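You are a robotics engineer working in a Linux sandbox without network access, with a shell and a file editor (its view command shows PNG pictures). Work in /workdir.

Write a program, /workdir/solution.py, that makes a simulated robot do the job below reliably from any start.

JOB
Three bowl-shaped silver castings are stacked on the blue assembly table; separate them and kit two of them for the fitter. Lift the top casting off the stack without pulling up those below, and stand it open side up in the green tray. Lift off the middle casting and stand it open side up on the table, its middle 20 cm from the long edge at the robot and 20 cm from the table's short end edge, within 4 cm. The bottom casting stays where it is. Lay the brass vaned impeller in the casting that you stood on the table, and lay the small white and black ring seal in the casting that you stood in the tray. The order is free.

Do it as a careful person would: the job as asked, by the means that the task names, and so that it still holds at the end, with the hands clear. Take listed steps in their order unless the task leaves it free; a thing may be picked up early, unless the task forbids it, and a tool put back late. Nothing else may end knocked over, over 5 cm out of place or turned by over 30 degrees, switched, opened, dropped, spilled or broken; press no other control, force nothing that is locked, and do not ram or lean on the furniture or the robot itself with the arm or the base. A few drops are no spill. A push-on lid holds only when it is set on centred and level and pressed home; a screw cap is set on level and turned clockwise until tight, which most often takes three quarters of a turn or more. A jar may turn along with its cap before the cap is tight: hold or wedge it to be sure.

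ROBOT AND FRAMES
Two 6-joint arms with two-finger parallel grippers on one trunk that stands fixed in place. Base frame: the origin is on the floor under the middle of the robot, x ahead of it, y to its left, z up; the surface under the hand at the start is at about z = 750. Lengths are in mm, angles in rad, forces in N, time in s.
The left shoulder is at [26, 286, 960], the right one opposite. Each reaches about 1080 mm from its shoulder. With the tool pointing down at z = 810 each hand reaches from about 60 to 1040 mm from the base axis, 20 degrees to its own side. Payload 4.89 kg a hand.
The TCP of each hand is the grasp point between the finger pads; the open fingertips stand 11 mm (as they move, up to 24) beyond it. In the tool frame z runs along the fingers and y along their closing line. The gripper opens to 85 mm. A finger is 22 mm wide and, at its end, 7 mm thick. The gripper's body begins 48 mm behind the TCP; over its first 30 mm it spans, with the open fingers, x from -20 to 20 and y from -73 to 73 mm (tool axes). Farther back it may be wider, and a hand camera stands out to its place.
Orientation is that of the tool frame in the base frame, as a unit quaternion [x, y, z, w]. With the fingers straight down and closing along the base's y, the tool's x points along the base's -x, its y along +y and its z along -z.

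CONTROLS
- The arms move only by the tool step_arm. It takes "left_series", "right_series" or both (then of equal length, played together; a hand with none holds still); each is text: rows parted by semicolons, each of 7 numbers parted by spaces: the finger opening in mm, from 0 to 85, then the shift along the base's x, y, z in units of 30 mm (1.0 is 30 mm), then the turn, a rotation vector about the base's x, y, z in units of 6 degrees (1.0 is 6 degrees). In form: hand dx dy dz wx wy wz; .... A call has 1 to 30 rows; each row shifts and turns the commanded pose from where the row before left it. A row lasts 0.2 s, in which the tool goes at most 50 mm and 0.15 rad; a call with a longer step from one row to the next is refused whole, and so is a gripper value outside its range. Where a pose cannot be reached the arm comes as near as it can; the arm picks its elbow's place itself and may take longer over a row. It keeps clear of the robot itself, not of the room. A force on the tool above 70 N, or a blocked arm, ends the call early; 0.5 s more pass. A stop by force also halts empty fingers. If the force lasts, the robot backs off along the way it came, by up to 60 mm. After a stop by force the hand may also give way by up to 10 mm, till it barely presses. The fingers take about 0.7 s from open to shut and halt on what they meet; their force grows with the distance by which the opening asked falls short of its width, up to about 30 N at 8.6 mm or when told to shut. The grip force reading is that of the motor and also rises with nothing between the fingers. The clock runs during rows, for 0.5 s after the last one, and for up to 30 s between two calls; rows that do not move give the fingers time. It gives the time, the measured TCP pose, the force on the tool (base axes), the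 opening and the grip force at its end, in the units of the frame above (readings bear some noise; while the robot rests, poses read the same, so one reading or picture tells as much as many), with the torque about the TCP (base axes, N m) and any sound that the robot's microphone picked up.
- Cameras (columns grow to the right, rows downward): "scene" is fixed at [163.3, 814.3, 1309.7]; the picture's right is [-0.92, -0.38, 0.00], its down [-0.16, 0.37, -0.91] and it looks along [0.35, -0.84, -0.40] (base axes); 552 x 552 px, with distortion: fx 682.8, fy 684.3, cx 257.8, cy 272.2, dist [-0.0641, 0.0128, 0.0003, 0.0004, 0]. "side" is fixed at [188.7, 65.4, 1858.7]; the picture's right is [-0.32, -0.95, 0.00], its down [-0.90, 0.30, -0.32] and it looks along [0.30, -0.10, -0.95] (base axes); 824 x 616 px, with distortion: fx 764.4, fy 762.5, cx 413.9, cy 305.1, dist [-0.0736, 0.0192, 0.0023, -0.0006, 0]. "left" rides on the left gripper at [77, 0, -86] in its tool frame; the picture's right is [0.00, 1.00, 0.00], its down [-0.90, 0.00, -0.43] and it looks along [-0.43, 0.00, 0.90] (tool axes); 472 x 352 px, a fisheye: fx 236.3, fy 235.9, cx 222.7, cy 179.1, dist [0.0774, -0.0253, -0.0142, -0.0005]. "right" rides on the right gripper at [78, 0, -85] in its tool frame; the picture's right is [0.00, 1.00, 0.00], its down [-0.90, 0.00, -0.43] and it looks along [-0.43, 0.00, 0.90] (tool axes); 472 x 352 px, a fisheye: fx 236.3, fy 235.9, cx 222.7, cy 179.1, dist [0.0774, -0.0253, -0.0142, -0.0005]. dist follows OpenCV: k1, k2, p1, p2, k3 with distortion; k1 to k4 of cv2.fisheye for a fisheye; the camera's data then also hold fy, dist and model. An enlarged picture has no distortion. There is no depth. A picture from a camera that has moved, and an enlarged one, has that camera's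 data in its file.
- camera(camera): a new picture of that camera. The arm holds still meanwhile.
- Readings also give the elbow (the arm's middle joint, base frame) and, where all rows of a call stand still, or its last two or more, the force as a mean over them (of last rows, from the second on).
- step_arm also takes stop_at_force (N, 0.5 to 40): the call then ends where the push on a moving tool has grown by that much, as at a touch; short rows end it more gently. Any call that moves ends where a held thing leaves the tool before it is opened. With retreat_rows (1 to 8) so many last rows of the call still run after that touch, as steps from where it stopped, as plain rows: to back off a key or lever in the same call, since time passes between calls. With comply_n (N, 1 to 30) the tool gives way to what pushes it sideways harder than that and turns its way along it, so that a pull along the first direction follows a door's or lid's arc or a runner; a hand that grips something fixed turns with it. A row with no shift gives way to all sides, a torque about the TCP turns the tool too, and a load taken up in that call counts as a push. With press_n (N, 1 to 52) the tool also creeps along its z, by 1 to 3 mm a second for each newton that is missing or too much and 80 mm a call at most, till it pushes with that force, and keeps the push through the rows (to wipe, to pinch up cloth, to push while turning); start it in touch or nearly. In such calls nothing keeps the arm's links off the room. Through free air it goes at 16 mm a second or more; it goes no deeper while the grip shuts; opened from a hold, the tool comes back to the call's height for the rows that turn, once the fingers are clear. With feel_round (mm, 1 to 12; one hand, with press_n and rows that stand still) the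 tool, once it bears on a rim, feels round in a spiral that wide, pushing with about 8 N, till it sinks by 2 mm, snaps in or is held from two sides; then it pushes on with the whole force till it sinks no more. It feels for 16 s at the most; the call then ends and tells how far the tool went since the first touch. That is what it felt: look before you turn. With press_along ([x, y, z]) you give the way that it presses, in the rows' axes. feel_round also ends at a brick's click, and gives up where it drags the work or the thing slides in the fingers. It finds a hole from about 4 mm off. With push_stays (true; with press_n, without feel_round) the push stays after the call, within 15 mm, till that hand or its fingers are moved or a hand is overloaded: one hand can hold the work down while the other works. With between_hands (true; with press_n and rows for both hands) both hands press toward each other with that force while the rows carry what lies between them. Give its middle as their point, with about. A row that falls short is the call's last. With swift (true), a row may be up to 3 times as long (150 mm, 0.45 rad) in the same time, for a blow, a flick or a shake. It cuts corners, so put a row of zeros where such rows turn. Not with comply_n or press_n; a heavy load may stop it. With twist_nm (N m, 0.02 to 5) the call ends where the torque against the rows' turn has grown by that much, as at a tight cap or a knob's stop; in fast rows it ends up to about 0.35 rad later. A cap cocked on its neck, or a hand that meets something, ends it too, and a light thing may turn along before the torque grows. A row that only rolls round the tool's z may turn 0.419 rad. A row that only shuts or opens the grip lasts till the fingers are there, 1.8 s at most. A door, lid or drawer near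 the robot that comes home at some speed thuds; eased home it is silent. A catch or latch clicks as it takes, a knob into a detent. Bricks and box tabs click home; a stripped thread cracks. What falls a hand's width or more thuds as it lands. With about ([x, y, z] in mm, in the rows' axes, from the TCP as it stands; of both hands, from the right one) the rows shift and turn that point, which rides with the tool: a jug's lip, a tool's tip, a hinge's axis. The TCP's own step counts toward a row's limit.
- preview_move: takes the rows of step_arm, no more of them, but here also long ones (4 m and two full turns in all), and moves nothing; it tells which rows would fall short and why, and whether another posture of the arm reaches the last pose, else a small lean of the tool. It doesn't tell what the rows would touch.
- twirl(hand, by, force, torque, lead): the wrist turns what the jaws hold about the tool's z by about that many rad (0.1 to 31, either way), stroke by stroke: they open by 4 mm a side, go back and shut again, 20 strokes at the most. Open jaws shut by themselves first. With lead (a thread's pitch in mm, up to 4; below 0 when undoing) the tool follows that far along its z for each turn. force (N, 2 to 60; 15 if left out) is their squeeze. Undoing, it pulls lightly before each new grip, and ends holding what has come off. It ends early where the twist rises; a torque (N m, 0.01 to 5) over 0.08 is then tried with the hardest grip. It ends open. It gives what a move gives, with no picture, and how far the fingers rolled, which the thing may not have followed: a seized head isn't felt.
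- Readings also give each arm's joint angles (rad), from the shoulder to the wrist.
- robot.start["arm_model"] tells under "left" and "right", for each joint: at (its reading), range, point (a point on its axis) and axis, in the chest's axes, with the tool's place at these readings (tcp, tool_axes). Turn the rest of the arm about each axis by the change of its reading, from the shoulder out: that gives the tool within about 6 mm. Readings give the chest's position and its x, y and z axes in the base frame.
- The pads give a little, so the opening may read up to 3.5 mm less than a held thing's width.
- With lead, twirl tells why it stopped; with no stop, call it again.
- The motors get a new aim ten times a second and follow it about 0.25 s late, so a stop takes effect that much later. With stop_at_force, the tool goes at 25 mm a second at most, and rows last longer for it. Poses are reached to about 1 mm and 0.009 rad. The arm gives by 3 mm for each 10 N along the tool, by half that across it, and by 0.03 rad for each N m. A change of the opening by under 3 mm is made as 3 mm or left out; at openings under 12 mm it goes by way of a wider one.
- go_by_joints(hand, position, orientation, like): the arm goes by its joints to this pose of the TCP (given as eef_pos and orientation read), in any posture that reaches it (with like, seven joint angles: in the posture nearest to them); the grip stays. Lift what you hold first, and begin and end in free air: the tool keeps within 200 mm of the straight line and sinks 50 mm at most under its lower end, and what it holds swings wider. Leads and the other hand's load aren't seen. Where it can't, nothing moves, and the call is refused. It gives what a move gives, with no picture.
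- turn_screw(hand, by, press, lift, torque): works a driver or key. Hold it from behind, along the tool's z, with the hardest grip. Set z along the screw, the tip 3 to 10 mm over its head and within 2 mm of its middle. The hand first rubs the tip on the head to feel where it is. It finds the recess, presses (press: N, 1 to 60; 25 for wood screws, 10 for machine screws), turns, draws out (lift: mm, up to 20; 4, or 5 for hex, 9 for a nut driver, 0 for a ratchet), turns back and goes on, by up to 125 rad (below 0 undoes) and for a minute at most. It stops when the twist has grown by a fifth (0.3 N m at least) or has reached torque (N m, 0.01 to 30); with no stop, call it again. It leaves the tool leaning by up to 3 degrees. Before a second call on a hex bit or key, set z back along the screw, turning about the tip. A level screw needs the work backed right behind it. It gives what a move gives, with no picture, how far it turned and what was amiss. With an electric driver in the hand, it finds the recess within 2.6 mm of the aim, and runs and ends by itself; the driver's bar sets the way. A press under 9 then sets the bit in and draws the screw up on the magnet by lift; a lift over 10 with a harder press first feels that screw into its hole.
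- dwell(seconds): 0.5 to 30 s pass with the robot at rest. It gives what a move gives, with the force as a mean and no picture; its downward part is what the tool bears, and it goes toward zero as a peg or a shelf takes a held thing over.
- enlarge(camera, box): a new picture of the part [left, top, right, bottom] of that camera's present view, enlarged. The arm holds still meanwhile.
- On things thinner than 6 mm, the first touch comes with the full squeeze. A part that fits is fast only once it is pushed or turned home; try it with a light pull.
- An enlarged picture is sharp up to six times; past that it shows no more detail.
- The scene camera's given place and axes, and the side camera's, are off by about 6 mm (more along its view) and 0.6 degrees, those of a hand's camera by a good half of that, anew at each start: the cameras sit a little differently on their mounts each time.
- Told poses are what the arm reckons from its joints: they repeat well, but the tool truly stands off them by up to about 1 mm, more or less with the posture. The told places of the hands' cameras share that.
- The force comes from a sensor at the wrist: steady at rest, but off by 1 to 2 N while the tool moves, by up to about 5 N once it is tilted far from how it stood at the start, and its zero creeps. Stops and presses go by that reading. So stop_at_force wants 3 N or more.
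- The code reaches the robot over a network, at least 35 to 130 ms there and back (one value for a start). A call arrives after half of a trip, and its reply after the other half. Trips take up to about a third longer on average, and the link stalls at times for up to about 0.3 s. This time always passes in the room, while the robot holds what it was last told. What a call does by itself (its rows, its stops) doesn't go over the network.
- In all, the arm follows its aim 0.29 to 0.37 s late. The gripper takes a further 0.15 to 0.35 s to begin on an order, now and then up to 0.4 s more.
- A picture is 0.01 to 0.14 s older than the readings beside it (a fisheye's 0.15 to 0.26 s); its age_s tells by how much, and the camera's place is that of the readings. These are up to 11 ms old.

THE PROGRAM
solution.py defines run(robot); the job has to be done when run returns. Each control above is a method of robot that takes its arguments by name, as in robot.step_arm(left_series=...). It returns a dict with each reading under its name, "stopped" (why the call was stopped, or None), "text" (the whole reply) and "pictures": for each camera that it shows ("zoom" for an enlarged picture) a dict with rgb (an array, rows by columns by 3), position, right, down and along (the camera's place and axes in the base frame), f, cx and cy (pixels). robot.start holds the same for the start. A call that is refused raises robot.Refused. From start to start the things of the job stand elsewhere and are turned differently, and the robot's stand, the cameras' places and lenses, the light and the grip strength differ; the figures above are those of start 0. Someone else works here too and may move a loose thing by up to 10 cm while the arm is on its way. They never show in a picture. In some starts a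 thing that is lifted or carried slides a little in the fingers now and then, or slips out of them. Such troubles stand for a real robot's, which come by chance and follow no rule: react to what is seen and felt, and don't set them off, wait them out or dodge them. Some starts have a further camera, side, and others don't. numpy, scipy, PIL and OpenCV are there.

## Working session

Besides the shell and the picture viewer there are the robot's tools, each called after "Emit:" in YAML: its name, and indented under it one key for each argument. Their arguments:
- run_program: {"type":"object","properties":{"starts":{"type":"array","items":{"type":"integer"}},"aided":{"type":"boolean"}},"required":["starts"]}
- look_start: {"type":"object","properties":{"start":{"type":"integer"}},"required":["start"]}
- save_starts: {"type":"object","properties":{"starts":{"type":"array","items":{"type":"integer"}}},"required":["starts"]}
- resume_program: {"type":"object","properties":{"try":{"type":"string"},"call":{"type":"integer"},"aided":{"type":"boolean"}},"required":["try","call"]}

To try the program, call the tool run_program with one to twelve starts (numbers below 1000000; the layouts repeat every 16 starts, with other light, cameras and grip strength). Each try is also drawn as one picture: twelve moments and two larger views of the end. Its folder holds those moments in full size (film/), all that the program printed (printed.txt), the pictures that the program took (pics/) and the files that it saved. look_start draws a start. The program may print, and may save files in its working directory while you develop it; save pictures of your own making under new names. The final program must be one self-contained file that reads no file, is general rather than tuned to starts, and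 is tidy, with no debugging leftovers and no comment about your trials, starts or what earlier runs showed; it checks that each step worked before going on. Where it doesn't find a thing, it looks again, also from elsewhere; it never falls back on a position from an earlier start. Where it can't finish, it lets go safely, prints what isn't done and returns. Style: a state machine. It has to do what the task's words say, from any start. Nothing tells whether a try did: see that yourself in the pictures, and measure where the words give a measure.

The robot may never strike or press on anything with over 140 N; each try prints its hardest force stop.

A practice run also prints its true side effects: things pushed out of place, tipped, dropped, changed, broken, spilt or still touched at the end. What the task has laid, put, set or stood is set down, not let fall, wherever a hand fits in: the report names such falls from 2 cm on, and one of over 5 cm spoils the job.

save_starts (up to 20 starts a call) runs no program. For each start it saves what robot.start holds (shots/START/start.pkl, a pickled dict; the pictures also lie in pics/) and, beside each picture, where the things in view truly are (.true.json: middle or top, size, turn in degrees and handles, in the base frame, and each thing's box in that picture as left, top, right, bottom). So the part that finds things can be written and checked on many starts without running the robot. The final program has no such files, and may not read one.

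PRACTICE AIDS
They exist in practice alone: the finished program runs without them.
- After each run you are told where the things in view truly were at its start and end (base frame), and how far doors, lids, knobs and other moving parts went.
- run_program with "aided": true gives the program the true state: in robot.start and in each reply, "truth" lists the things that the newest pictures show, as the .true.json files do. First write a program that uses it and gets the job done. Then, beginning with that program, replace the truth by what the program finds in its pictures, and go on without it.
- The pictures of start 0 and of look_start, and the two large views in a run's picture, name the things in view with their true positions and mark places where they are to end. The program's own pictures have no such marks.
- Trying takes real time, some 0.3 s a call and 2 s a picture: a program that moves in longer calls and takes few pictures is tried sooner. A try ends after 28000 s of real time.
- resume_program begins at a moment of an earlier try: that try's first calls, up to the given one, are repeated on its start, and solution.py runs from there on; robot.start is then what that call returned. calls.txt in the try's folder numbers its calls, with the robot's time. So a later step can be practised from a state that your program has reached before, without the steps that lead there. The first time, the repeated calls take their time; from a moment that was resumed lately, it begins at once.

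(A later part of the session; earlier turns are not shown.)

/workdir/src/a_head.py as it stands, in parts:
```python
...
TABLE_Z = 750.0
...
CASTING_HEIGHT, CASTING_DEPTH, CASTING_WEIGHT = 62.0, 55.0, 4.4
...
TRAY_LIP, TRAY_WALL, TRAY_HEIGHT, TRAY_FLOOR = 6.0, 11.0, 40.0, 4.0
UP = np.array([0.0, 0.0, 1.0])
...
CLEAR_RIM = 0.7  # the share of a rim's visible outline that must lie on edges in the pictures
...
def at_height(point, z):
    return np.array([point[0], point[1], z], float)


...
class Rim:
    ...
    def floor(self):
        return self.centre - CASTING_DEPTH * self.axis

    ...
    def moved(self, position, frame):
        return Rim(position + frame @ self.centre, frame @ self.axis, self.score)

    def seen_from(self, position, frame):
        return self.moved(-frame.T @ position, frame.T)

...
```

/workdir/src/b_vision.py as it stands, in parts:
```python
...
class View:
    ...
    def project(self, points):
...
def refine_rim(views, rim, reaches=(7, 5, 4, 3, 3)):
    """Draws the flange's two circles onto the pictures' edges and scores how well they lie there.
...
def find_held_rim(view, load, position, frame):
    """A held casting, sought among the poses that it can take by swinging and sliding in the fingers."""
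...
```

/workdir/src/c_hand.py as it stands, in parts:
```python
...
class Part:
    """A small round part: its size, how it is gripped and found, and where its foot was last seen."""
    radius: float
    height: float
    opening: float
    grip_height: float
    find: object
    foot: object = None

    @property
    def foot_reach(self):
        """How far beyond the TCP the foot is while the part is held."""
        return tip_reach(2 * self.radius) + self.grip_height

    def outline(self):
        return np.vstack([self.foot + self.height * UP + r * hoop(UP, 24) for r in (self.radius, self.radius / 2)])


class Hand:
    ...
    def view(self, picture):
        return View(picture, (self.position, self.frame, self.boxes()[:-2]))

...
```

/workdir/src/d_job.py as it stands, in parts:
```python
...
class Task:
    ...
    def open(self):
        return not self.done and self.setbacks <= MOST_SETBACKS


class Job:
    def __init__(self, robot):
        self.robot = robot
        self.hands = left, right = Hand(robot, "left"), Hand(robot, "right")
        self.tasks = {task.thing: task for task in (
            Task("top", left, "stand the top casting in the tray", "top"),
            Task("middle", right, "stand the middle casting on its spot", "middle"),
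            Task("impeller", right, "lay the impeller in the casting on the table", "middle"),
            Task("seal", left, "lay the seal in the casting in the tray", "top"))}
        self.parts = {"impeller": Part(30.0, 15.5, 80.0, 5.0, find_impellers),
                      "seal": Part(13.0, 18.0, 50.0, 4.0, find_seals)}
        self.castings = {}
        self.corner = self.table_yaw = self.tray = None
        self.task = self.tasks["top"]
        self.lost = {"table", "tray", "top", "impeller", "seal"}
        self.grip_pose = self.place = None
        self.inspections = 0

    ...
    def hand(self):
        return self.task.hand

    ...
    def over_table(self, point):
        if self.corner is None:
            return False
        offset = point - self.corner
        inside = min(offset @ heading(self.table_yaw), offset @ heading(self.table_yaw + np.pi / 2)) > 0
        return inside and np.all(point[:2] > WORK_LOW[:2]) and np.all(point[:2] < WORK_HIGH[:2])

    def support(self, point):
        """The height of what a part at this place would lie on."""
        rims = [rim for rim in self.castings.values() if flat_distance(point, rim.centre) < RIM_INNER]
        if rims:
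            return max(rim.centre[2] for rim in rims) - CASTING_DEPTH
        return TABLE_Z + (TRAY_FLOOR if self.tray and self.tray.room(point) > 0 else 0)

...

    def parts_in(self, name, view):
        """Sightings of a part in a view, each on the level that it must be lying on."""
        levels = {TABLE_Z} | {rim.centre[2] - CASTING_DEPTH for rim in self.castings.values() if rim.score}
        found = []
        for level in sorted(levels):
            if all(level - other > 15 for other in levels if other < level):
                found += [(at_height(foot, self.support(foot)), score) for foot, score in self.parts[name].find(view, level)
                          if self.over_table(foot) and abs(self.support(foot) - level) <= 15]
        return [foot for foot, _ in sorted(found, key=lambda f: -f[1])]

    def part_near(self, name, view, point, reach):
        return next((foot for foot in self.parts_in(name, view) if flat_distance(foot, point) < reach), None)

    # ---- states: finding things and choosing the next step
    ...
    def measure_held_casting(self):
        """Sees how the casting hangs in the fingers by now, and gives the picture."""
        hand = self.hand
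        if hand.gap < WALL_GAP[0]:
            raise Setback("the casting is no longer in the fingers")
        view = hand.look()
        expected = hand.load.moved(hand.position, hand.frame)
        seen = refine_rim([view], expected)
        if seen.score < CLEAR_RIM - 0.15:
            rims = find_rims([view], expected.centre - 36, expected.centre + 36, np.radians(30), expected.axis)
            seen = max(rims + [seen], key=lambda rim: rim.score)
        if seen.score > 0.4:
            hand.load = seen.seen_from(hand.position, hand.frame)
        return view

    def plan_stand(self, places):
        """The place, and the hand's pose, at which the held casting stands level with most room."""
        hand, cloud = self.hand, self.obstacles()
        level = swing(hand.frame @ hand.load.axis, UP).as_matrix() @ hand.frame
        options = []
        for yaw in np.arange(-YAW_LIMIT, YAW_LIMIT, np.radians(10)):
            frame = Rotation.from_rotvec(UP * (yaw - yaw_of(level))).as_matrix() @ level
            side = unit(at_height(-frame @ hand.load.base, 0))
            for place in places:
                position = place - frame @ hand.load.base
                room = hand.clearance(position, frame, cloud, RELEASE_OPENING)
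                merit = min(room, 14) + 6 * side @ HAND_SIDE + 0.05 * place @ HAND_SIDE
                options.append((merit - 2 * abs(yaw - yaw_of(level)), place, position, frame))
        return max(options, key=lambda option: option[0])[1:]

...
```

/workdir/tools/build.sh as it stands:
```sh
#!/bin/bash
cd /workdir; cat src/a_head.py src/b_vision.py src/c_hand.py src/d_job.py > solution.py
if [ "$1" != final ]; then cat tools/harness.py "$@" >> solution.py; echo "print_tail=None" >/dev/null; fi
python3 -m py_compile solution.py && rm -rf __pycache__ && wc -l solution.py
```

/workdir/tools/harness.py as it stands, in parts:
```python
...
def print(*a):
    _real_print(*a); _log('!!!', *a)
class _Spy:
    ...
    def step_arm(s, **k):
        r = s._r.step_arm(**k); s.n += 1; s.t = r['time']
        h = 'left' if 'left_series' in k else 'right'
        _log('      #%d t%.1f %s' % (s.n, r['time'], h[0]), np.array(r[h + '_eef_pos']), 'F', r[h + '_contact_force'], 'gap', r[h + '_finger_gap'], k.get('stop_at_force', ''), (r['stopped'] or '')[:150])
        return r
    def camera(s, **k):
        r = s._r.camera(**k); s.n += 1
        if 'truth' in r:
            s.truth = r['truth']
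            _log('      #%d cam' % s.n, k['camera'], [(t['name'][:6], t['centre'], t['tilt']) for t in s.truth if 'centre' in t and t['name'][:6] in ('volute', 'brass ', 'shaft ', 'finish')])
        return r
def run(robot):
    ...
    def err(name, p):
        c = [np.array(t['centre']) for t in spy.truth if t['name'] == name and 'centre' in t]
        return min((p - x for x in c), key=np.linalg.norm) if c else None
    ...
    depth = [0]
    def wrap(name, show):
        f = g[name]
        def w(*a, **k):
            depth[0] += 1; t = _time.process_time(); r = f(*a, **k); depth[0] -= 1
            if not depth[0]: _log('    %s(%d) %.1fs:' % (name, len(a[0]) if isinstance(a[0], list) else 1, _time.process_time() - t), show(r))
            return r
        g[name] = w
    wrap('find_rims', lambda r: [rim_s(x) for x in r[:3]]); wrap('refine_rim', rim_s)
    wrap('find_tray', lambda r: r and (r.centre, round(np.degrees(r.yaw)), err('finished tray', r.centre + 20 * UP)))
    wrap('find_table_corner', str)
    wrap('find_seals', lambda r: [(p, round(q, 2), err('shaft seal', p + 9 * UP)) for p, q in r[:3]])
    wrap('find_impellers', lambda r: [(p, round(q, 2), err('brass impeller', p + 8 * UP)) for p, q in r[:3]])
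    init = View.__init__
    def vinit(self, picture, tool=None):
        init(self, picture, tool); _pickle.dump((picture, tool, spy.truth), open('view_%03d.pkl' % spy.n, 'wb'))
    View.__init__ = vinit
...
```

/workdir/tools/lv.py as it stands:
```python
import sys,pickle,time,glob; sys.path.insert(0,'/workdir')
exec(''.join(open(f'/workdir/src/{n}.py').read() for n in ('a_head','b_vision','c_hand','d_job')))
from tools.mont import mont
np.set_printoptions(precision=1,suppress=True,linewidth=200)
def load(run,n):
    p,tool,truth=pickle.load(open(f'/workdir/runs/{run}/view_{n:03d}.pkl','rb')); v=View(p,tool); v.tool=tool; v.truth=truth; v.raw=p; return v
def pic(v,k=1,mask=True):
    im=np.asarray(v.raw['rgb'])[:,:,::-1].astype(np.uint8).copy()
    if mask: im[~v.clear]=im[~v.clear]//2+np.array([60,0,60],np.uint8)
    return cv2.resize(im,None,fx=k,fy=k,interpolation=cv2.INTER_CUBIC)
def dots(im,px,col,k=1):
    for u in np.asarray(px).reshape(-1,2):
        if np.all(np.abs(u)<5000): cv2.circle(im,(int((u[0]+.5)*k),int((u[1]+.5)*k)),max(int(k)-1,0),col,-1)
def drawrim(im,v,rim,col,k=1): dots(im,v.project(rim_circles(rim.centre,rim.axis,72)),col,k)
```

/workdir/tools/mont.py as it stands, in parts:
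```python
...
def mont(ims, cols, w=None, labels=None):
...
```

```bash
cd /workdir && python3 - <<'E'
s=open('src/c_hand.py').read()
s=s.replace('''    find: object
''','''    find: object
    find_inside: object
''')
open('src/c_hand.py','w').write(s)
s=open('src/d_job.py').read()
s=s.replace('''Part(30.0, 15.5, 80.0, 5.0, find_impellers),''','''Part(30.0, 15.5, 80.0, 5.0, find_impellers, find_impellers_inside),''')
s=s.replace('''Part(13.0, 18.0, 50.0, 4.0, find_seals)}''','''Part(13.0, 18.0, 50.0, 4.0, find_seals, find_seals_inside)}''')
a=s.index('    def parts_in('); b=s.index('    def part_near(')
s=s[:a]+'''    def parts_in(self, name, view):
        """Sightings of a part in a view: on the table, in the tray or in a casting; the likeliest first."""
        part = self.parts[name]
        found = [(at_height(foot, self.support(foot)), score) for foot, score in part.find(view, TABLE_Z)
                 if self.over_table(foot) and self.support(foot) <= TABLE_Z + TRAY_FLOOR]
        for rim in self.castings.values():
            if rim.score and np.linalg.norm(rim.centre - view.origin) < 520:
                seen = refine_rim([view], rim)
                if seen.score > CLEAR_RIM:
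                    found += part.find_inside(view, seen)
        return [foot for foot, _ in sorted(found, key=lambda f: -f[1])]

'''+s[b:]
a=s.index('        expected = hand.load.moved(hand.position, hand.frame)\n        seen = refine'); b=s.index('    def plan_stand(')
s=s[:a]+'''        seen = find_held_rim(view, hand.load, hand.position, hand.frame)
        if seen.score > CLEAR_RIM:
            hand.load = seen.seen_from(hand.position, hand.frame)
        return view

'''+s[b:]
s=s.replace("return max(rim.centre[2] for rim in rims) - CASTING_DEPTH","return max(rim.floor[2] for rim in rims)")
open('src/d_job.py','w').write(s)
s=open('tools/harness.py').read()
s=s.replace("wrap('refine_rim', rim_s)","wrap('refine_rim', rim_s); wrap('find_held_rim', rim_s); wrap('find_seals_inside', lambda r: [(p, err('shaft seal', p + 9 * UP)) for p, q in r])")
s=s.replace("""[(t['name'][:6], t['centre'], t['tilt']) for t in s.truth if 'centre' in t and t['name'][:6] in ('volute', 'brass ', 'shaft ', 'finish')])""","""' '.join('%s:%d,%d,%d/%d' % (t['name'][:3], *t['centre'], t['tilt']) for t in s.truth if 'centre' in t and t['name'][:6] in ('volute', 'brass ', 'shaft ', 'finish')))""").replace("(r['stopped'] or '')[:150]","(r['stopped'] or '')[:90]")
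open('tools/harness.py','w').write(s)
E
tools/build.sh
```

```text
1327 solution.py
```

Emit:
run_program:
  starts: [4,5,7,8,9,10,11,12,13,14,15,19]
  aided: true

```text
start 4: the program ran to its end; ended at 243 s after 127 calls; force stops 0; side effects: none; picture: runs/008_start4/film.png
truly, at the start (base frame, mm): volute casting middle [567.0, 5.0, 897.0], turned -96.0 degrees; finished tray top [470.0, 286.0, 754.0], turned -114.0 degrees; volute casting middle [572.0, -4.0, 841.0], turned -90.0 degrees; brass impeller middle [406.0, -230.0, 758.0], turned -4.0 degrees; shaft seal middle [426.0, 2.0, 759.0], turned -85.0 degrees; cable hank middle [865.0, 386.0, 1135.0], turned -90.0 degrees; finished tray middle [470.0, 286.0, 770.0], turned -114.0 degrees; volute casting middle [570.0, 0.0, 781.0], turned -90.0 degrees; cable hank middle [865.0, 511.0, 1155.0], turned -90.0 degrees; submersible pump middle [477.0, 539.0, 904.0], turned -84.0 degrees
truly, at the end (base frame, mm): volute casting middle [476.0, 281.0, 785.0], turned -112.0 degrees; finished tray top [470.0, 286.0, 754.0], turned -114.0 degrees; volute casting middle [553.0, -223.0, 781.0], turned -107.0 degrees; line end top [600.0, -50.0, 750.0], turned -90.0 degrees; brass impeller middle [549.0, -226.0, 766.0], turned -4.0 degrees; shaft seal middle [478.0, 296.0, 771.0], turned -175.0 degrees; submersible pump middle [477.0, 539.0, 904.0], turned -84.0 degrees; submersible pump middle [479.0, 633.0, 890.0], turned -94.0 degrees; finished tray middle [470.0, 286.0, 770.0], turned -114.0 degrees
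done: stand the top casting in the tray
done: stand the middle casting on its spot
done: lay the impeller in the casting on the table
done: lay the seal in the casting in the tray

start 5: the program ran to its end; ended at 259 s after 141 calls; force stops 0; side effects: none; picture: runs/008_start5/film.png
truly, at the start (base frame, mm): volute casting middle [567.0, 55.0, 897.0], turned -96.0 degrees; finished tray top [682.0, 289.0, 754.0], turned 96.0 degrees; volute casting middle [572.0, 46.0, 841.0], turned -90.0 degrees; brass impeller middle [438.0, 66.0, 758.0], turned 90.0 degrees; shaft seal middle [418.0, 173.0, 759.0], turned 99.0 degrees; volute casting middle [570.0, 50.0, 781.0], turned -90.0 degrees; submersible pump middle [477.0, 589.0, 904.0], turned -84.0 degrees; cable hank middle [865.0, 436.0, 1135.0], turned -90.0 degrees
truly, at the end (base frame, mm): volute casting middle [681.0, 287.0, 785.0], turned -132.0 degrees; finished tray top [682.0, 289.0, 754.0], turned 96.0 degrees; volute casting middle [548.0, -169.0, 781.0], turned -106.0 degrees; line end top [600.0, 0.0, 750.0], turned -90.0 degrees; brass impeller middle [547.0, -168.0, 766.0], turned 90.0 degrees; shaft seal middle [681.0, 302.0, 771.0], turned 130.0 degrees; submersible pump middle [477.0, 589.0, 904.0], turned -84.0 degrees
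GRIP_PART (seal): the fingers shut to 0 mm, which is not the seal
done: stand the top casting in the tray
done: stand the middle casting on its spot
done: lay the impeller in the casting on the table
done: lay the seal in the casting in the tray

start 7: the program ran to its end; ended at 318 s after 167 calls; force stops 0; side effects: none; picture: runs/008_start7/film.png
truly, at the start (base frame, mm): volute casting middle [517.0, 5.0, 897.0], turned -96.0 degrees; finished tray top [573.0, 300.0, 754.0], turned 21.0 degrees; volute casting middle [522.0, -4.0, 841.0], turned -90.0 degrees; line end top [550.0, -50.0, 750.0], turned -90.0 degrees; brass impeller middle [352.0, 8.0, 758.0], turned 95.0 degrees; shaft seal middle [415.0, -48.0, 759.0], turned -172.0 degrees; cable hank middle [815.0, 386.0, 1135.0], turned -90.0 degrees; cable hank middle [815.0, 511.0, 1155.0], turned -90.0 degrees; finished tray middle [573.0, 300.0, 770.0], turned 21.0 degrees; cable hank middle [815.0, 636.0, 1175.0], turned -90.0 degrees; submersible pump middle [633.0, 582.0, 921.0], turned -96.0 degrees; submersible pump middle [427.0, 539.0, 904.0], turned -84.0 degrees; volute casting middle [520.0, 0.0, 781.0], turned -90.0 degrees
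truly, at the end (base frame, mm): volute casting middle [548.0, 290.0, 785.0], turned -130.0 degrees; finished tray top [573.0, 300.0, 754.0], turned 21.0 degrees; volute casting middle [499.0, -222.0, 781.0], turned -97.0 degrees; line end top [550.0, -50.0, 750.0], turned -90.0 degrees; brass impeller middle [500.0, -225.0, 766.0], turned 105.0 degrees; shaft seal middle [549.0, 303.0, 771.0], turned 94.0 degrees; submersible pump middle [427.0, 539.0, 904.0], turned -84.0 degrees; submersible pump middle [429.0, 633.0, 890.0], turned -94.0 degrees; cable hank middle [815.0, 386.0, 1135.0], turned -90.0 degrees; cable hank middle [815.0, 511.0, 1155.0], turned -90.0 degrees
CARRY_PART (impeller): stopped in row 7 (right hand): the held thing left the tool; the commanded pose is now the measured one
GRIP_PART (impeller): stopped in row 7 (right hand): the held thing left the tool; the commanded pose is now the measured one
done: stand the top casting in the tray
done: stand the middle casting on its spot
done: lay the impeller in the casting on the table
done: lay the seal in the casting in the tray

start 8: the program ran to its end; ended at 247 s after 129 calls; force stops 0; side effects: none; picture: runs/008_start8/film.png
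truly, at the start (base frame, mm): volute casting middle [517.0, 5.0, 897.0], turned -96.0 degrees; finished tray top [695.0, 356.0, 754.0], turned 26.0 degrees; volute casting middle [522.0, -4.0, 841.0], turned -90.0 degrees; line end top [550.0, -50.0, 750.0], turned -90.0 degrees; brass impeller middle [374.0, -226.0, 758.0], turned 168.0 degrees; shaft seal middle [397.0, 39.0, 759.0], turned -89.0 degrees; cable hank middle [815.0, 386.0, 1135.0], turned -90.0 degrees; volute casting middle [520.0, 0.0, 781.0], turned -90.0 degrees; cable hank middle [815.0, 511.0, 1155.0], turned -90.0 degrees
truly, at the end (base frame, mm): volute casting middle [698.0, 354.0, 785.0], turned -140.0 degrees; finished tray top [695.0, 356.0, 754.0], turned 26.0 degrees; volute casting middle [494.0, -219.0, 781.0], turned -107.0 degrees; line end top [550.0, -50.0, 750.0], turned -90.0 degrees; brass impeller middle [494.0, -220.0, 766.0], turned 165.0 degrees; shaft seal middle [694.0, 368.0, 771.0], turned -178.0 degrees; submersible pump middle [427.0, 539.0, 904.0], turned -84.0 degrees; submersible pump middle [429.0, 633.0, 890.0], turned -94.0 degrees; cable hank middle [815.0, 386.0, 1135.0], turned -90.0 degrees; cable hank middle [815.0, 511.0, 1155.0], turned -90.0 degrees
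done: stand the top casting in the tray
done: stand the middle casting on its spot
done: lay the impeller in the casting on the table
done: lay the seal in the casting in the tray

start 9: the program ran to its end; ended at 245 s after 129 calls; force stops 0; side effects: none; picture: runs/008_start9/film.png
truly, at the start (base frame, mm): volute casting middle [467.0, -45.0, 897.0], turned -96.0 degrees; finished tray top [394.0, 236.0, 754.0], turned 29.0 degrees; volute casting middle [472.0, -54.0, 841.0], turned -90.0 degrees; brass impeller middle [305.0, -180.0, 758.0], turned 120.0 degrees; shaft seal middle [292.0, 2.0, 759.0], turned 88.0 degrees; cable hank middle [765.0, 336.0, 1135.0], turned -90.0 degrees; volute casting middle [470.0, -50.0, 781.0], turned -90.0 degrees; finished tray middle [394.0, 236.0, 770.0], turned 29.0 degrees; cable hank middle [765.0, 461.0, 1155.0], turned -90.0 degrees
truly, at the end (base frame, mm): volute casting middle [393.0, 239.0, 785.0], turned -143.0 degrees; finished tray top [394.0, 236.0, 754.0], turned 29.0 degrees; volute casting middle [452.0, -267.0, 781.0], turned -107.0 degrees; line end top [500.0, -100.0, 750.0], turned -90.0 degrees; brass impeller middle [453.0, -267.0, 766.0], turned 120.0 degrees; shaft seal middle [397.0, 253.0, 771.0], turned -2.0 degrees; submersible pump middle [377.0, 489.0, 904.0], turned -84.0 degrees; cable hank middle [765.0, 336.0, 1135.0], turned -90.0 degrees; cable hank middle [765.0, 461.0, 1155.0], turned -90.0 degrees; submersible pump middle [379.0, 583.0, 890.0], turned -94.0 degrees; submersible pump middle [583.0, 532.0, 921.0], turned -96.0 degrees
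done: stand the top casting in the tray
done: stand the middle casting on its spot
done: lay the impeller in the casting on the table
done: lay the seal in the casting in the tray

start 10: the program ran to its end; ended at 300 s after 156 calls; force stops 0; side effects: none; picture: runs/008_start10/film.png
truly, at the start (base frame, mm): volute casting middle [467.0, -45.0, 897.0], turned -96.0 degrees; finished tray top [512.0, 241.0, 754.0], turned 169.0 degrees; volute casting middle [472.0, -54.0, 841.0], turned -90.0 degrees; brass impeller middle [330.0, 51.0, 758.0], turned -34.0 degrees; shaft seal middle [327.0, 121.0, 759.0], turned 179.0 degrees; cable hank middle [765.0, 336.0, 1135.0], turned -90.0 degrees; cable hank middle [765.0, 461.0, 1155.0], turned -90.0 degrees; finished tray middle [512.0, 241.0, 770.0], turned 169.0 degrees; submersible pump middle [583.0, 532.0, 921.0], turned -96.0 degrees; submersible pump middle [377.0, 489.0, 904.0], turned -84.0 degrees; cable hank middle [765.0, 586.0, 1175.0], turned -90.0 degrees; cable hank middle [995.0, 300.0, 1135.0], turned -90.0 degrees; volute casting middle [470.0, -50.0, 781.0], turned -90.0 degrees
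truly, at the end (base frame, mm): volute casting middle [482.0, 250.0, 785.0], turned -99.0 degrees; finished tray top [512.0, 241.0, 754.0], turned 169.0 degrees; volute casting middle [454.0, -265.0, 781.0], turned -107.0 degrees; line end top [500.0, -100.0, 750.0], turned -90.0 degrees; brass impeller middle [453.0, -267.0, 766.0], turned 8.0 degrees; shaft seal middle [327.0, 121.0, 759.0], turned 179.0 degrees; submersible pump middle [377.0, 489.0, 904.0], turned -84.0 degrees; cable hank middle [765.0, 336.0, 1135.0], turned -90.0 degrees; cable hank middle [765.0, 461.0, 1155.0], turned -90.0 degrees; submersible pump middle [379.0, 583.0, 890.0], turned -94.0 degrees; submersible pump middle [583.0, 532.0, 921.0], turned -96.0 degrees
CHECK_CASTING (top): the casting does not stand as it should
GRIP_CASTING (top): the casting has moved
GRIP_CASTING (top): the casting has moved
GRIP_CASTING (top): the casting has moved
GRIP_CASTING (top): the casting has moved
GRIP_CASTING (top): the casting has moved
GRIP_CASTING (top): the casting has moved
NOT DONE: stand the top casting in the tray
done: stand the middle casting on its spot
done: lay the impeller in the casting on the table
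NOT DONE: lay the seal in the casting in the tray

start 11: the program ran to its end; ended at 238 s after 129 calls; force stops 0; side effects: none; picture: runs/008_start11/film.png
truly, at the start (base frame, mm): volute casting middle [567.0, 5.0, 897.0], turned -96.0 degrees; finished tray top [740.0, 196.0, 754.0], turned -4.0 degrees; volute casting middle [572.0, -4.0, 841.0], turned -90.0 degrees; line end top [600.0, -50.0, 750.0], turned -90.0 degrees; brass impeller middle [415.0, -219.0, 758.0], turned 24.0 degrees; shaft seal middle [391.0, 162.0, 759.0], turned -106.0 degrees; cable hank middle [865.0, 386.0, 1135.0], turned -90.0 degrees
truly, at the end (base frame, mm): volute casting middle [711.0, 200.0, 785.0], turned -90.0 degrees; finished tray top [740.0, 196.0, 754.0], turned -4.0 degrees; volute casting middle [564.0, -218.0, 781.0], turned -107.0 degrees; line end top [600.0, -50.0, 750.0], turned -90.0 degrees; brass impeller middle [562.0, -220.0, 766.0], turned 21.0 degrees; shaft seal middle [711.0, 211.0, 771.0], turned -113.0 degrees; submersible pump middle [477.0, 539.0, 904.0], turned -84.0 degrees; submersible pump middle [479.0, 633.0, 890.0], turned -94.0 degrees
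done: stand the top casting in the tray
done: stand the middle casting on its spot
done: lay the impeller in the casting on the table
done: lay the seal in the casting in the tray

start 12: the program ran to its end; ended at 295 s after 158 calls; force stops 0; side effects: none; picture: runs/008_start12/film.png
truly, at the start (base frame, mm): volute casting middle [567.0, 55.0, 897.0], turned -96.0 degrees; finished tray top [628.0, 379.0, 754.0], turned -12.0 degrees; volute casting middle [572.0, 46.0, 841.0], turned -90.0 degrees; line end top [600.0, 0.0, 750.0], turned -90.0 degrees; brass impeller middle [411.0, 12.0, 758.0], turned -26.0 degrees; shaft seal middle [444.0, -81.0, 759.0], turned 86.0 degrees; cable hank middle [865.0, 436.0, 1135.0], turned -90.0 degrees; volute casting middle [570.0, 50.0, 781.0], turned -90.0 degrees; finished tray middle [628.0, 379.0, 770.0], turned -12.0 degrees
truly, at the end (base frame, mm): volute casting middle [600.0, 389.0, 785.0], turned -93.0 degrees; finished tray top [628.0, 379.0, 754.0], turned -12.0 degrees; volute casting middle [550.0, -167.0, 781.0], turned -106.0 degrees; line end top [600.0, 0.0, 750.0], turned -90.0 degrees; brass impeller middle [548.0, -167.0, 766.0], turned -16.0 degrees; shaft seal middle [598.0, 402.0, 771.0], turned -5.0 degrees; submersible pump middle [477.0, 589.0, 904.0], turned -84.0 degrees
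GRIP_PART (impeller): the fingers shut to 0 mm, which is not the impeller
CARRY_PART (impeller): stopped in row 5 (right hand): the held thing left the tool; the commanded pose is now the measured one
done: stand the top casting in the tray
done: stand the middle casting on its spot
done: lay the impeller in the casting on the table
done: lay the seal in the casting in the tray

start 13: the program ran to its end; ended at 372 s after 199 calls; force stops 0; side effects: none; picture: runs/008_start13/film.png
truly, at the start (base frame, mm): volute casting middle [567.0, -45.0, 897.0], turned -96.0 degrees; finished tray top [769.0, 205.0, 754.0], turned -165.0 degrees; volute casting middle [572.0, -54.0, 841.0], turned -90.0 degrees; line end top [600.0, -100.0, 750.0], turned -90.0 degrees; brass impeller middle [425.0, -317.0, 758.0], turned 95.0 degrees; shaft seal middle [410.0, -11.0, 759.0], turned -170.0 degrees; cable hank middle [865.0, 336.0, 1135.0], turned -90.0 degrees; volute casting middle [570.0, -50.0, 781.0], turned -90.0 degrees; finished tray middle [769.0, 205.0, 770.0], turned -165.0 degrees; cable hank middle [865.0, 461.0, 1155.0], turned -90.0 degrees; submersible pump middle [477.0, 489.0, 904.0], turned -84.0 degrees
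truly, at the end (base frame, mm): volute casting middle [738.0, 205.0, 785.0], turned -123.0 degrees; finished tray top [769.0, 205.0, 754.0], turned -165.0 degrees; volute casting middle [553.0, -261.0, 781.0], turned -107.0 degrees; line end top [600.0, -100.0, 750.0], turned -90.0 degrees; brass impeller middle [546.0, -262.0, 766.0], turned 97.0 degrees; shaft seal middle [737.0, 221.0, 771.0], turned 101.0 degrees; submersible pump middle [477.0, 489.0, 904.0], turned -84.0 degrees; submersible pump middle [479.0, 583.0, 890.0], turned -94.0 degrees
done: stand the top casting in the tray
done: stand the middle casting on its spot
done: lay the impeller in the casting on the table
done: lay the seal in the casting in the tray

start 14: the program ran to its end; ended at 252 s after 137 calls; force stops 0; side effects: none; picture: runs/008_start14/film.png
truly, at the start (base frame, mm): volute casting middle [517.0, 5.0, 897.0], turned -96.0 degrees; finished tray top [619.0, 244.0, 754.0], turned 15.0 degrees; volute casting middle [522.0, -4.0, 841.0], turned -90.0 degrees; brass impeller middle [352.0, -156.0, 758.0], turned -7.0 degrees; shaft seal middle [363.0, 220.0, 759.0], turned 129.0 degrees; cable hank middle [815.0, 386.0, 1135.0], turned -90.0 degrees; finished tray middle [619.0, 244.0, 770.0], turned 15.0 degrees; volute casting middle [520.0, 0.0, 781.0], turned -90.0 degrees; submersible pump middle [427.0, 539.0, 904.0], turned -84.0 degrees; cable hank middle [815.0, 511.0, 1155.0], turned -90.0 degrees; submersible pump middle [633.0, 582.0, 921.0], turned -96.0 degrees
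truly, at the end (base frame, mm): volute casting middle [620.0, 252.0, 785.0], turned -140.0 degrees; finished tray top [619.0, 244.0, 754.0], turned 15.0 degrees; volute casting middle [501.0, -216.0, 781.0], turned -106.0 degrees; line end top [550.0, -50.0, 750.0], turned -90.0 degrees; brass impeller middle [501.0, -216.0, 766.0], turned -9.0 degrees; shaft seal middle [619.0, 265.0, 771.0], turned 129.0 degrees; submersible pump middle [427.0, 539.0, 904.0], turned -84.0 degrees; submersible pump middle [429.0, 633.0, 890.0], turned -94.0 degrees; cable hank middle [815.0, 386.0, 1135.0], turned -90.0 degrees; cable hank middle [815.0, 511.0, 1155.0], turned -90.0 degrees
GRIP_PART (impeller): the fingers met something on the way down
done: stand the top casting in the tray
done: stand the middle casting on its spot
done: lay the impeller in the casting on the table
done: lay the seal in the casting in the tray

start 15: the program ran to its end; ended at 244 s after 131 calls; force stops 0; side effects: none; picture: runs/008_start15/film.png
truly, at the start (base frame, mm): volute casting middle [517.0, 5.0, 897.0], turned -96.0 degrees; finished tray top [684.0, 328.0, 754.0], turned -84.0 degrees; volute casting middle [522.0, -4.0, 841.0], turned -90.0 degrees; line end top [550.0, -50.0, 750.0], turned -90.0 degrees; brass impeller middle [363.0, -264.0, 758.0], turned -167.0 degrees; shaft seal middle [517.0, 129.0, 759.0], turned 156.0 degrees; cable hank middle [815.0, 386.0, 1135.0], turned -90.0 degrees; volute casting middle [520.0, 0.0, 781.0], turned -90.0 degrees; cable hank middle [815.0, 511.0, 1155.0], turned -90.0 degrees; finished tray middle [684.0, 328.0, 770.0], turned -84.0 degrees
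truly, at the end (base frame, mm): volute casting middle [677.0, 297.0, 785.0], turned -150.0 degrees; finished tray top [684.0, 328.0, 754.0], turned -84.0 degrees; volute casting middle [503.0, -216.0, 781.0], turned -106.0 degrees; line end top [550.0, -50.0, 750.0], turned -90.0 degrees; brass impeller middle [505.0, -214.0, 766.0], turned -165.0 degrees; shaft seal middle [675.0, 309.0, 771.0], turned 157.0 degrees; submersible pump middle [427.0, 539.0, 904.0], turned -84.0 degrees; submersible pump middle [429.0, 633.0, 890.0], turned -94.0 degrees; cable hank middle [815.0, 386.0, 1135.0], turned -90.0 degrees; cable hank middle [815.0, 511.0, 1155.0], turned -90.0 degrees
done: stand the top casting in the tray
done: stand the middle casting on its spot
done: lay the impeller in the casting on the table
done: lay the seal in the casting in the tray

start 19: the program ran to its end; ended at 240 s after 131 calls; force stops 0; side effects: none; picture: runs/008_start19/film.png
truly, at the start (base frame, mm): volute casting middle [567.0, -45.0, 897.0], turned -96.0 degrees; finished tray top [759.0, 299.0, 754.0], turned -108.0 degrees; volute casting middle [572.0, -54.0, 841.0], turned -90.0 degrees; line end top [600.0, -100.0, 750.0], turned -90.0 degrees; brass impeller middle [436.0, -126.0, 758.0], turned 51.0 degrees; shaft seal middle [418.0, -48.0, 759.0], turned 67.0 degrees; cable hank middle [865.0, 336.0, 1135.0], turned -90.0 degrees; submersible pump middle [477.0, 489.0, 904.0], turned -84.0 degrees; cable hank middle [865.0, 461.0, 1155.0], turned -90.0 degrees
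truly, at the end (base frame, mm): volute casting middle [740.0, 272.0, 785.0], turned -89.0 degrees; finished tray top [759.0, 299.0, 754.0], turned -108.0 degrees; volute casting middle [550.0, -268.0, 781.0], turned -106.0 degrees; line end top [600.0, -100.0, 750.0], turned -90.0 degrees; brass impeller middle [549.0, -267.0, 766.0], turned 75.0 degrees; shaft seal middle [740.0, 285.0, 771.0], turned -23.0 degrees; submersible pump middle [477.0, 489.0, 904.0], turned -84.0 degrees; submersible pump middle [479.0, 583.0, 890.0], turned -94.0 degrees
done: stand the top casting in the tray
done: stand the middle casting on its spot
done: lay the impeller in the casting on the table
done: lay the seal in the casting in the tray
```

```bash
cd /workdir && echo S10; sed -n '/> CARRY_CASTING top/,/> RECOVER/p' runs/008_start10/log.txt | grep -v '#.* t[0-9]' | cut -c1-150 | head -24;  grep -m1 -B9 'has moved' runs/008_start10/log.txt | cut -c1-150; echo S13; grep '  > ' runs/008_start13/log.txt | tr -s ' \n' ' '; grep -m3 'find_table\|find_tray\|find_rims' runs/008_start13/log.txt | cut -c1-200; echo S11; grep 'find_table' runs/008_start11/log.txt; grep -h find_table runs/008*/log.txt | cut -c 30-100 | tr '\n' ' '
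```

```text
S10
  > CARRY_CASTING top t37
      #20 cam left vol:471,-49,920/35 vol:472,-54,841/11 bra:330,51,758/0 sha:327,121,759/0 vol:470,-50,781/0 fin:512,241,770/0
    find_held_rim(1) 0.4s: [467.8 -35.2 938. ] tilt 34.6 score 0.95 err [ 5.6 -1.5 -7.5]
      #22 cam left vol:482,249,858/0 vol:472,-54,841/11 bra:330,51,758/0 sha:327,121,759/0 fin:512,241,770/0 vol:470,-50,781/0
    find_held_rim(1) 0.0s: [485.9 250.9 880.3] tilt 0.8 score 0.93 err [ 3.6  1.6 -8.7]
    find_tray(1) 0.5s: (array([520.8, 240.9, 750. ]), 169, array([ 8.8, -0.1,  0. ]))
  > STAND_CASTING top t43
  > CHECK_CASTING top t60
      #33 cam left vol:482,250,785/0 vol:472,-54,841/11 bra:330,51,758/0 sha:327,121,759/0 fin:512,241,770/0 vol:470,-50,781/0
    find_rims(1) 0.5s: ['[478.3 247.3 806.5] tilt 4.1 score 0.94 err [-5.7 -1.7 -9.4]']
      #35 cam left vol:482,250,785/0 vol:472,-54,841/11 bra:330,51,758/0 sha:327,121,759/0 fin:512,241,770/0 vol:470,-50,781/0
    find_rims(2) 0.7s: ['[477.5 247.8 806.7] tilt 0.8 score 0.90 err [-4.8 -1.9 -9.3]']
    find_tray(2) 1.3s: (array([509.8, 233.8, 750. ]), -11, array([-2.2, -7.2,  0. ]))
!!! CHECK_CASTING (top): the casting does not stand as it should
  > RECOVER top t70
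    find_rims(1) 0.5s: ['[477.4 246.7 806.4] tilt 3.3 score 0.90 err [-4.8 -1.6 -9.5]']
      #40 t78.6 l [432.4 177.7 915.5] F [0.2, -0.1, -0.3] gap 85.1  
      #41 cam left vol:482,250,785/0 vol:472,-54,841/11 bra:330,51,758/0 sha:327,121,759/0 fin:512,241,770/0 vol:470,-50,781/0
    find_rims(2) 0.5s: ['[477.3 246.9 806.5] tilt 2.3 score 0.91 err [-4.5 -1.8 -9.4]']
  > GRIP_CASTING top t79
      #42 t81.3 l [432.5 177.7 915.6] F [0.3, 0.1, -0.1] gap 48.3  
      #43 t86.5 l [531.2 181.7 853. ] F [-0.5, 0.2, -0.8] gap 48.3  
      #44 cam left vol:482,250,785/0 vol:472,-54,841/11 bra:330,51,758/0 sha:327,121,759/0 fin:512,241,770/0 vol:470,-50,781/0
    refine_rim(1) 0.0s: [478.7 244.1 811.9] tilt 4.3 score 0.52 err [-1.  -5.7 -4. ]
!!! GRIP_CASTING (top): the casting has moved
S13
 > SURVEY top t0 > CHOOSE top t11 > FIND_CASTING top t11 > GRIP_CASTING top t21 > CARRY_CASTING top t38 > STAND_CASTING top t43 > CHECK_CASTING top t60 > CHOOSE top t68 > FIND_CASTING middle t74 > GRIP_CASTING middle t81 > CARRY_CASTING middle t98 > STAND_CASTING middle t102 > CHECK_CASTING middle t117 > CHOOSE middle t130 > FIND_PART impeller t130 > GRIP_PART impeller t135 > CARRY_PART impeller t149 > LAY_PART impeller t159 > CHECK_PART impeller t171 > CHOOSE impeller t177 > FIND_PART seal t181 > GRIP_PART seal t186 > CARRY_PART seal t201 > LAY_PART seal t212 > CHECK_PART seal t224 > CHOOSE seal t231 > INSPECT seal t231 > CHOOSE impeller t244 > FIND_CASTING middle t244 > GRIP_CASTING middle t250 > CARRY_CASTING middle t267 > STAND_CASTING middle t273 > CHECK_CASTING middle t288 > CHOOSE middle t295 > INSPECT middle t295 > CHOOSE seal t313 > FIND_CASTING middle t320 > GRIP_CASTING middle t327 > CARRY_CASTING middle t343 > STAND_CASTING middle t346 > CHECK_CASTING middle t361 > CHOOSE middle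 t368 > FINISH middle t368     find_table_corner(4) 0.1s: (array([ 348.2, -469.1,  750. ]), np.float64(0.0))
    find_tray(4) 0.6s: (array([767.7, 203. , 750. ]), 15, None)
    find_rims(2) 2.2s: ['[555.1 -31.5 921.2] tilt 44.4 score 0.74 err [ 1.9 -3.3  2. ]']
S11
    find_table_corner(4) 0.1s: (array([ 355.8, -418.5,  750. ]), np.float64(0.0))
: (array([ 254.6, -467.1,  750. ]), np.float64(0.0)) : (array([ 355.8, -418.5,  750. ]), np.float64(0.0)) : (array([ 351.9, -367.2,  750. ]), np.float64(0.0)) : (array([ 348.2, -469.1,  750. ]), np.float64(0.0)) : (array([ 301.8, -415.4,  750. ]), np.float64(0.0)) : (array([ 302.9, -410.9,  750. ]), np.float64(-0.008726646259971648)) : (array([ 351.6, -466.6,  750. ]), np.float64(0.0)) : (array([ 350.1, -424.8,  750. ]), np.float64(0.0)) : (array([ 350. , -368.2,  750. ]), np.float64(0.008726646259971648)) : (array([ 301.9, -422.8,  750. ]), np.float64(0.0)) : (array([ 294.6, -418.1,  750. ]), np.float64(0.0)) : (array([ 247.9, -465.4,  750. ]), np.float64(-0.008726646259971648)) 
```

```bash
cd /workdir && echo S7; grep -B5 -A14 'left the tool; the c' runs/008_start7/log.txt | grep -v 'find_\|refine' | cut -c1-170 | head -50; echo S12;  grep -B3 -A8 '!!! CARRY' runs/008_start12/log.txt | cut -c1-170
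```

```text
S7
      #78 t139.1 r [355.5   4.5 829.6] F [-0.1, -0.5, -1.4] gap 80.5  
      #79 t143.1 r [355.3   5.1 773.9] F [-0.1, 0.5, -0.2] gap 80.5 5.0 
      #80 t145.7 r [355.4   5.4 774.1] F [0.0, 0.2, 2.2] gap 59.5  
      #81 t147.9 r [355.1   5.  797.9] F [-0.5, -0.1, -1.6] gap 59.5  
  > CARRY_PART impeller t148
      #82 t149.9 r [406.7 -63.6 859. ] F [-0.3, -0.5, -0.9] gap 11.2  stopped in row 7 (right hand): the held thing left the tool; the commanded pose is now the
!!! CARRY_PART (impeller): stopped in row 7 (right hand): the held thing left the tool; the commanded pose is now the measured one
  > RECOVER impeller t150
      #83 t151.3 r [406.7 -63.5 859. ] F [-0.8, 0.1, -0.4] gap 0.0  
      #84 t153.1 r [406.7 -63.5 859. ] F [-0.9, 0.1, -0.6] gap 22.0  
  > SURVEY impeller t153
      #85 t156.3 r [ 419.9 -220.  1150. ] F [-0.2, 0.7, -1.4] gap 22.0  
      #86 cam right vol:548,290,785/0 vol:499,-222,781/0 bra:374,-16,758/0 sha:415,-48,759/0 vol:520,0,781/0
      #87 t158.7 r [ 399.9 -380.3 1190.1] F [0.5, 0.3, -0.6] gap 22.0  
      #88 t161.3 l [ 459.9  169.4 1149.8] F [0.3, 0.7, -0.2] gap 85.2  
      #89 cam left vol:548,290,785/0 vol:499,-222,781/0 bra:374,-16,758/0 sha:415,-48,759/0 vol:520,0,781/0 fin:573,300,770/0
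--
      #97 t175.8 r [376.5 -18.  829.3] F [-1.1, 0.9, -0.6] gap 80.5  
      #98 t179.7 r [376.2 -18.1 773.7] F [-0.2, 0.3, 0.3] gap 80.5 5.0 
      #99 t182.4 r [376.4 -17.8 774. ] F [-0.2, 0.6, 3.2] gap 58.5  
      #100 t184.3 r [376.3 -18.  798.3] F [0.1, 1.0, -1.5] gap 47.2  stopped in row 7 (right hand): the held thing left the tool; the commanded pose is now the
!!! GRIP_PART (impeller): stopped in row 7 (right hand): the held thing left the tool; the commanded pose is now the measured one
  > RECOVER impeller t184
      #101 t185.6 r [376.3 -18.  798. ] F [0.3, 0.8, -1.8] gap 0.0  
      #102 t187.6 r [376.3 -18.  798. ] F [0.0, 0.9, -1.6] gap 22.0  
      #103 t190.2 r [376.  -18.1 858.2] F [-0.1, 0.5, -0.3] gap 22.0  
  > SURVEY impeller t190
      #104 t193.3 r [ 420.  -219.7 1150.2] F [0.6, 0.2, -0.9] gap 22.0  
      #105 cam right vol:548,290,785/0 vol:499,-222,781/0 bra:373,-18,758/0 sha:415,-48,759/0 vol:520,0,781/0
      #106 t195.8 r [ 399.9 -380.3 1190. ] F [-0.2, 0.2, 0.1] gap 22.0  
      #107 t198.4 l [ 460.4  169.9 1150.3] F [-0.1, 0.9, -0.2] gap 85.2  
      #108 cam left vol:548,290,785/0 vol:499,-222,781/0 bra:373,-18,758/0 sha:415,-48,759/0 vol:520,0,781/0 fin:573,300,770/0
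S12
      #91 t164.5 r [412.1  96.5 800.2] F [-0.2, -0.3, -1.4] gap 59.5  
  > CARRY_PART impeller t164
      #92 t166.3 r [445.6  42.4 850.1] F [-0.3, -0.1, -0.1] gap 5.5  stopped in row 5 (right hand): the held thing left the tool; the commanded pose is now the
!!! CARRY_PART (impeller): stopped in row 5 (right hand): the held thing left the tool; the commanded pose is now the measured one
  > RECOVER impeller t166
      #93 t167.6 r [445.5  42.5 850.1] F [-0.1, -0.4, -0.2] gap 0.0  
      #94 t169.3 r [445.5  42.5 850.1] F [-0.3, -0.5, -0.3] gap 22.1  
  > SURVEY impeller t169
      #95 t172.6 r [ 419.7 -219.9 1150.1] F [-0.3, 0.1, -0.3] gap 22.1  
      #96 cam right vol:600,389,785/0 vol:550,-167,781/0 bra:422,75,758/0 sha:444,-81,759/0
      #97 t174.9 r [ 399.8 -379.7 1189.7] F [-0.1, -0.1, -0.2] gap 22.1  
      #98 t177.4 l [ 459.9  169.9 1149.9] F [-0.1, 0.3, -0.2] gap 85.2  
```

```bash
cd /workdir && sed -n '/> CHECK_CASTING middle/,$p' runs/008_start13/log.txt | grep 'find_rims(2)\|  > [IC][NH][SE]' | cut -c1-130 | head -24; echo; echo "rim err by run (2-view close fits): max |dx| |dy| dz-range, max tilt when level"; python3 - <<'E'
import re,glob,numpy as np
for f in sorted(glob.glob('/workdir/runs/00[78]*/log.txt')):
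    E={'l':[],'r':[]};h='l';T=[]
    for l in open(f):
        m=re.search(r'cam (left|right)',l)
        if m:h=m.group(1)[0]
        m=re.search(r"find_rims\(2\) 0\.\ds: \['\[(.*?)\] tilt (\S+) score (\S+) err \[(.*?)\]",l)
        if m and float(m.group(3))>0.8:
            E[h].append(list(map(float,m.group(4).split())))
            if float(m.group(1).split()[2])<830: T.append(float(m.group(2)))
    print(f.split('/')[-2],*[(k,np.mean(v,0).round().tolist(),np.abs(v).max(0).round().tolist()) for k,v in E.items()],max(T))
E
```

```text
  > CHECK_CASTING middle t117
    find_rims(2) 0.5s: ['[ 547.3 -263.7  821. ] tilt 1.2 score 0.94 err [-4.2 -0.3  9. ]']
    find_rims(2) 0.6s: ['[565.6 -51.5 821. ] tilt 1.1 score 0.97 err [-4. -1.  9.]']
    find_rims(2) 0.6s: ['[ 547.5 -263.9  821. ] tilt 1.5 score 0.92 err [-4.6 -0.1  9. ]']
  > CHECK_PART impeller t171
    find_rims(2) 0.5s: ['[ 547.7 -263.7  820.6] tilt 1.1 score 0.94 err [-3.9 -0.3  8.6]']
    find_rims(2) 0.5s: ['[737.2 206.1 816.3] tilt 1.5 score 0.96 err [-0.6  1.9  0.3]']
  > CHECK_PART seal t224
    find_rims(2) 0.6s: ['[737.4 206.8 816. ] tilt 0.3 score 0.98 err [-0.6  1.6  0. ]']
  > INSPECT seal t231
    find_rims(2) 0.6s: ['[ 547.7 -263.8  821.3] tilt 1.1 score 0.95 err [-4.  -0.3  9.3]']
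    find_rims(2) 0.6s: ['[ 548.1 -263.6  821.5] tilt 1.5 score 0.93 err [-4.7 -0.3  9.5]']
  > CHECK_CASTING middle t288
    find_rims(2) 0.5s: ['[ 552.6 -262.8  820.9] tilt 1.2 score 0.93 err [-4.  -0.3  9. ]']
  > INSPECT middle t295
    find_rims(2) 0.5s: ['[ 553.3 -262.9  821.1] tilt 1.1 score 0.93 err [-3.5 -0.3  9.1]']
    find_rims(2) 0.5s: ['[737.4 206.5 816.2] tilt 0.4 score 0.98 err [-0.7  1.6  0.2]']
    find_rims(2) 0.5s: ['[ 552.8 -262.9  821.2] tilt 1.3 score 0.94 err [-3.8 -0.4  9.2]']
  > CHECK_CASTING middle t361
    find_rims(2) 0.5s: ['[ 548.6 -261.6  820.9] tilt 1.1 score 0.93 err [-4.  -0.1  8.9]']

rim err by run (2-view close fits): max |dx| |dy| dz-range, max tilt when level
007_start1 ('l', [-1.0, 2.0, 5.0], [4.0, 2.0, 5.0]) ('r', [-7.0, 1.0, -1.0], [7.0, 2.0, 1.0]) 1.4
007_start2 ('l', [1.0, 2.0, 1.0], [2.0, 2.0, 2.0]) ('r', [-3.0, -2.0, -5.0], [3.0, 2.0, 7.0]) 2.9
007_start3 ('l', [-3.0, -3.0, -4.0], [5.0, 6.0, 5.0]) ('r', [-3.0, 2.0, -3.0], [3.0, 3.0, 4.0]) 22.3
007_start6 ('l', [-0.0, 1.0, 1.0], [1.0, 2.0, 1.0]) ('r', [-7.0, -1.0, 4.0], [7.0, 1.0, 4.0]) 1.7
008_start10 ('l', [-3.0, -3.0, -9.0], [5.0, 7.0, 10.0]) ('r', [1.0, -1.0, 0.0], [1.0, 1.0, 1.0]) 2.3
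008_start11 ('l', [1.0, -0.0, -3.0], [4.0, 1.0, 4.0]) ('r', [-8.0, -1.0, -0.0], [9.0, 1.0, 1.0]) 2.1
008_start12 ('l', [-2.0, 0.0, -3.0], [2.0, 3.0, 4.0]) ('r', [1.0, -1.0, 1.0], [2.0, 1.0, 1.0]) 2.7
008_start13 ('l', [-1.0, 1.0, 0.0], [1.0, 2.0, 1.0]) ('r', [-4.0, -0.0, 9.0], [5.0, 1.0, 10.0]) 1.5
008_start14 ('l', [-1.0, 1.0, 3.0], [2.0, 1.0, 3.0]) ('r', [0.0, -0.0, -2.0], [1.0, 1.0, 2.0]) 2.0
008_start15 ('l', [0.0, -3.0, -3.0], [5.0, 4.0, 4.0]) ('r', [4.0, 3.0, -6.0], [4.0, 3.0, 6.0]) 1.4
008_start19 ('l', [1.0, 1.0, -3.0], [2.0, 1.0, 3.0]) ('r', [1.0, 0.0, -1.0], [1.0, 1.0, 1.0]) 1.6
008_start4 ('l', [1.0, 0.0, -0.0], [2.0, 1.0, 0.0]) ('r', [-2.0, -3.0, 3.0], [3.0, 3.0, 4.0]) 3.8
008_start5 ('l', [-2.0, 5.0, 6.0], [7.0, 6.0, 6.0]) ('r', [-1.0, 1.0, -5.0], [1.0, 1.0, 7.0]) 4.3
008_start7 ('l', [0.0, 1.0, -2.0], [1.0, 1.0, 2.0]) ('r', [3.0, -3.0, -3.0], [4.0, 3.0, 5.0]) 2.1
008_start8 ('l', [-4.0, 3.0, 4.0], [7.0, 4.0, 5.0]) ('r', [2.0, 0.0, -2.0], [2.0, 1.0, 3.0]) 2.2
008_start9 ('l', [3.0, 0.0, 4.0], [4.0, 6.0, 4.0]) ('r', [-2.0, -0.0, -4.0], [2.0, 1.0, 5.0]) 1.6
```

```bash
cd /workdir && python3 - <<'E'
exec(open('/workdir/tools/lv.py').read())
ims=[]
for run,n in (('008_start10',6),('008_start13',3),('008_start13',6),('008_start4',6)):
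    v=load(run,n); p,F,_=v.tool; k=6
    im=pic(v,k,False); im=(255*(im/255.)**0.6).astype(np.uint8)
    print(((v.origin-p)@F).round(1))
    for s in (1,-1):
        c=np.array([[-11,42.5,-20],[-11,42.5,11],[11,42.5,11],[11,49.5,11],[11,49.5,-20]])*[1,s,1]
        px=((v.project(p+c@F.T)+.5)*k).astype(np.int32); cv2.polylines(im,[px],False,(0,0,255),1)
        u=px.mean(0).astype(int); ims.append(im[u[1]-200:u[1]+200,u[0]-175:u[0]+175])
cv2.imwrite('/workdir/v/a.png',mont(ims,4))
E
```

```text
[ 76.7  -0.4 -85.1]
[ 77.7   0.3 -86.2]
[ 76.4   0.4 -86.6]
[ 76.2   0.3 -86.5]
```

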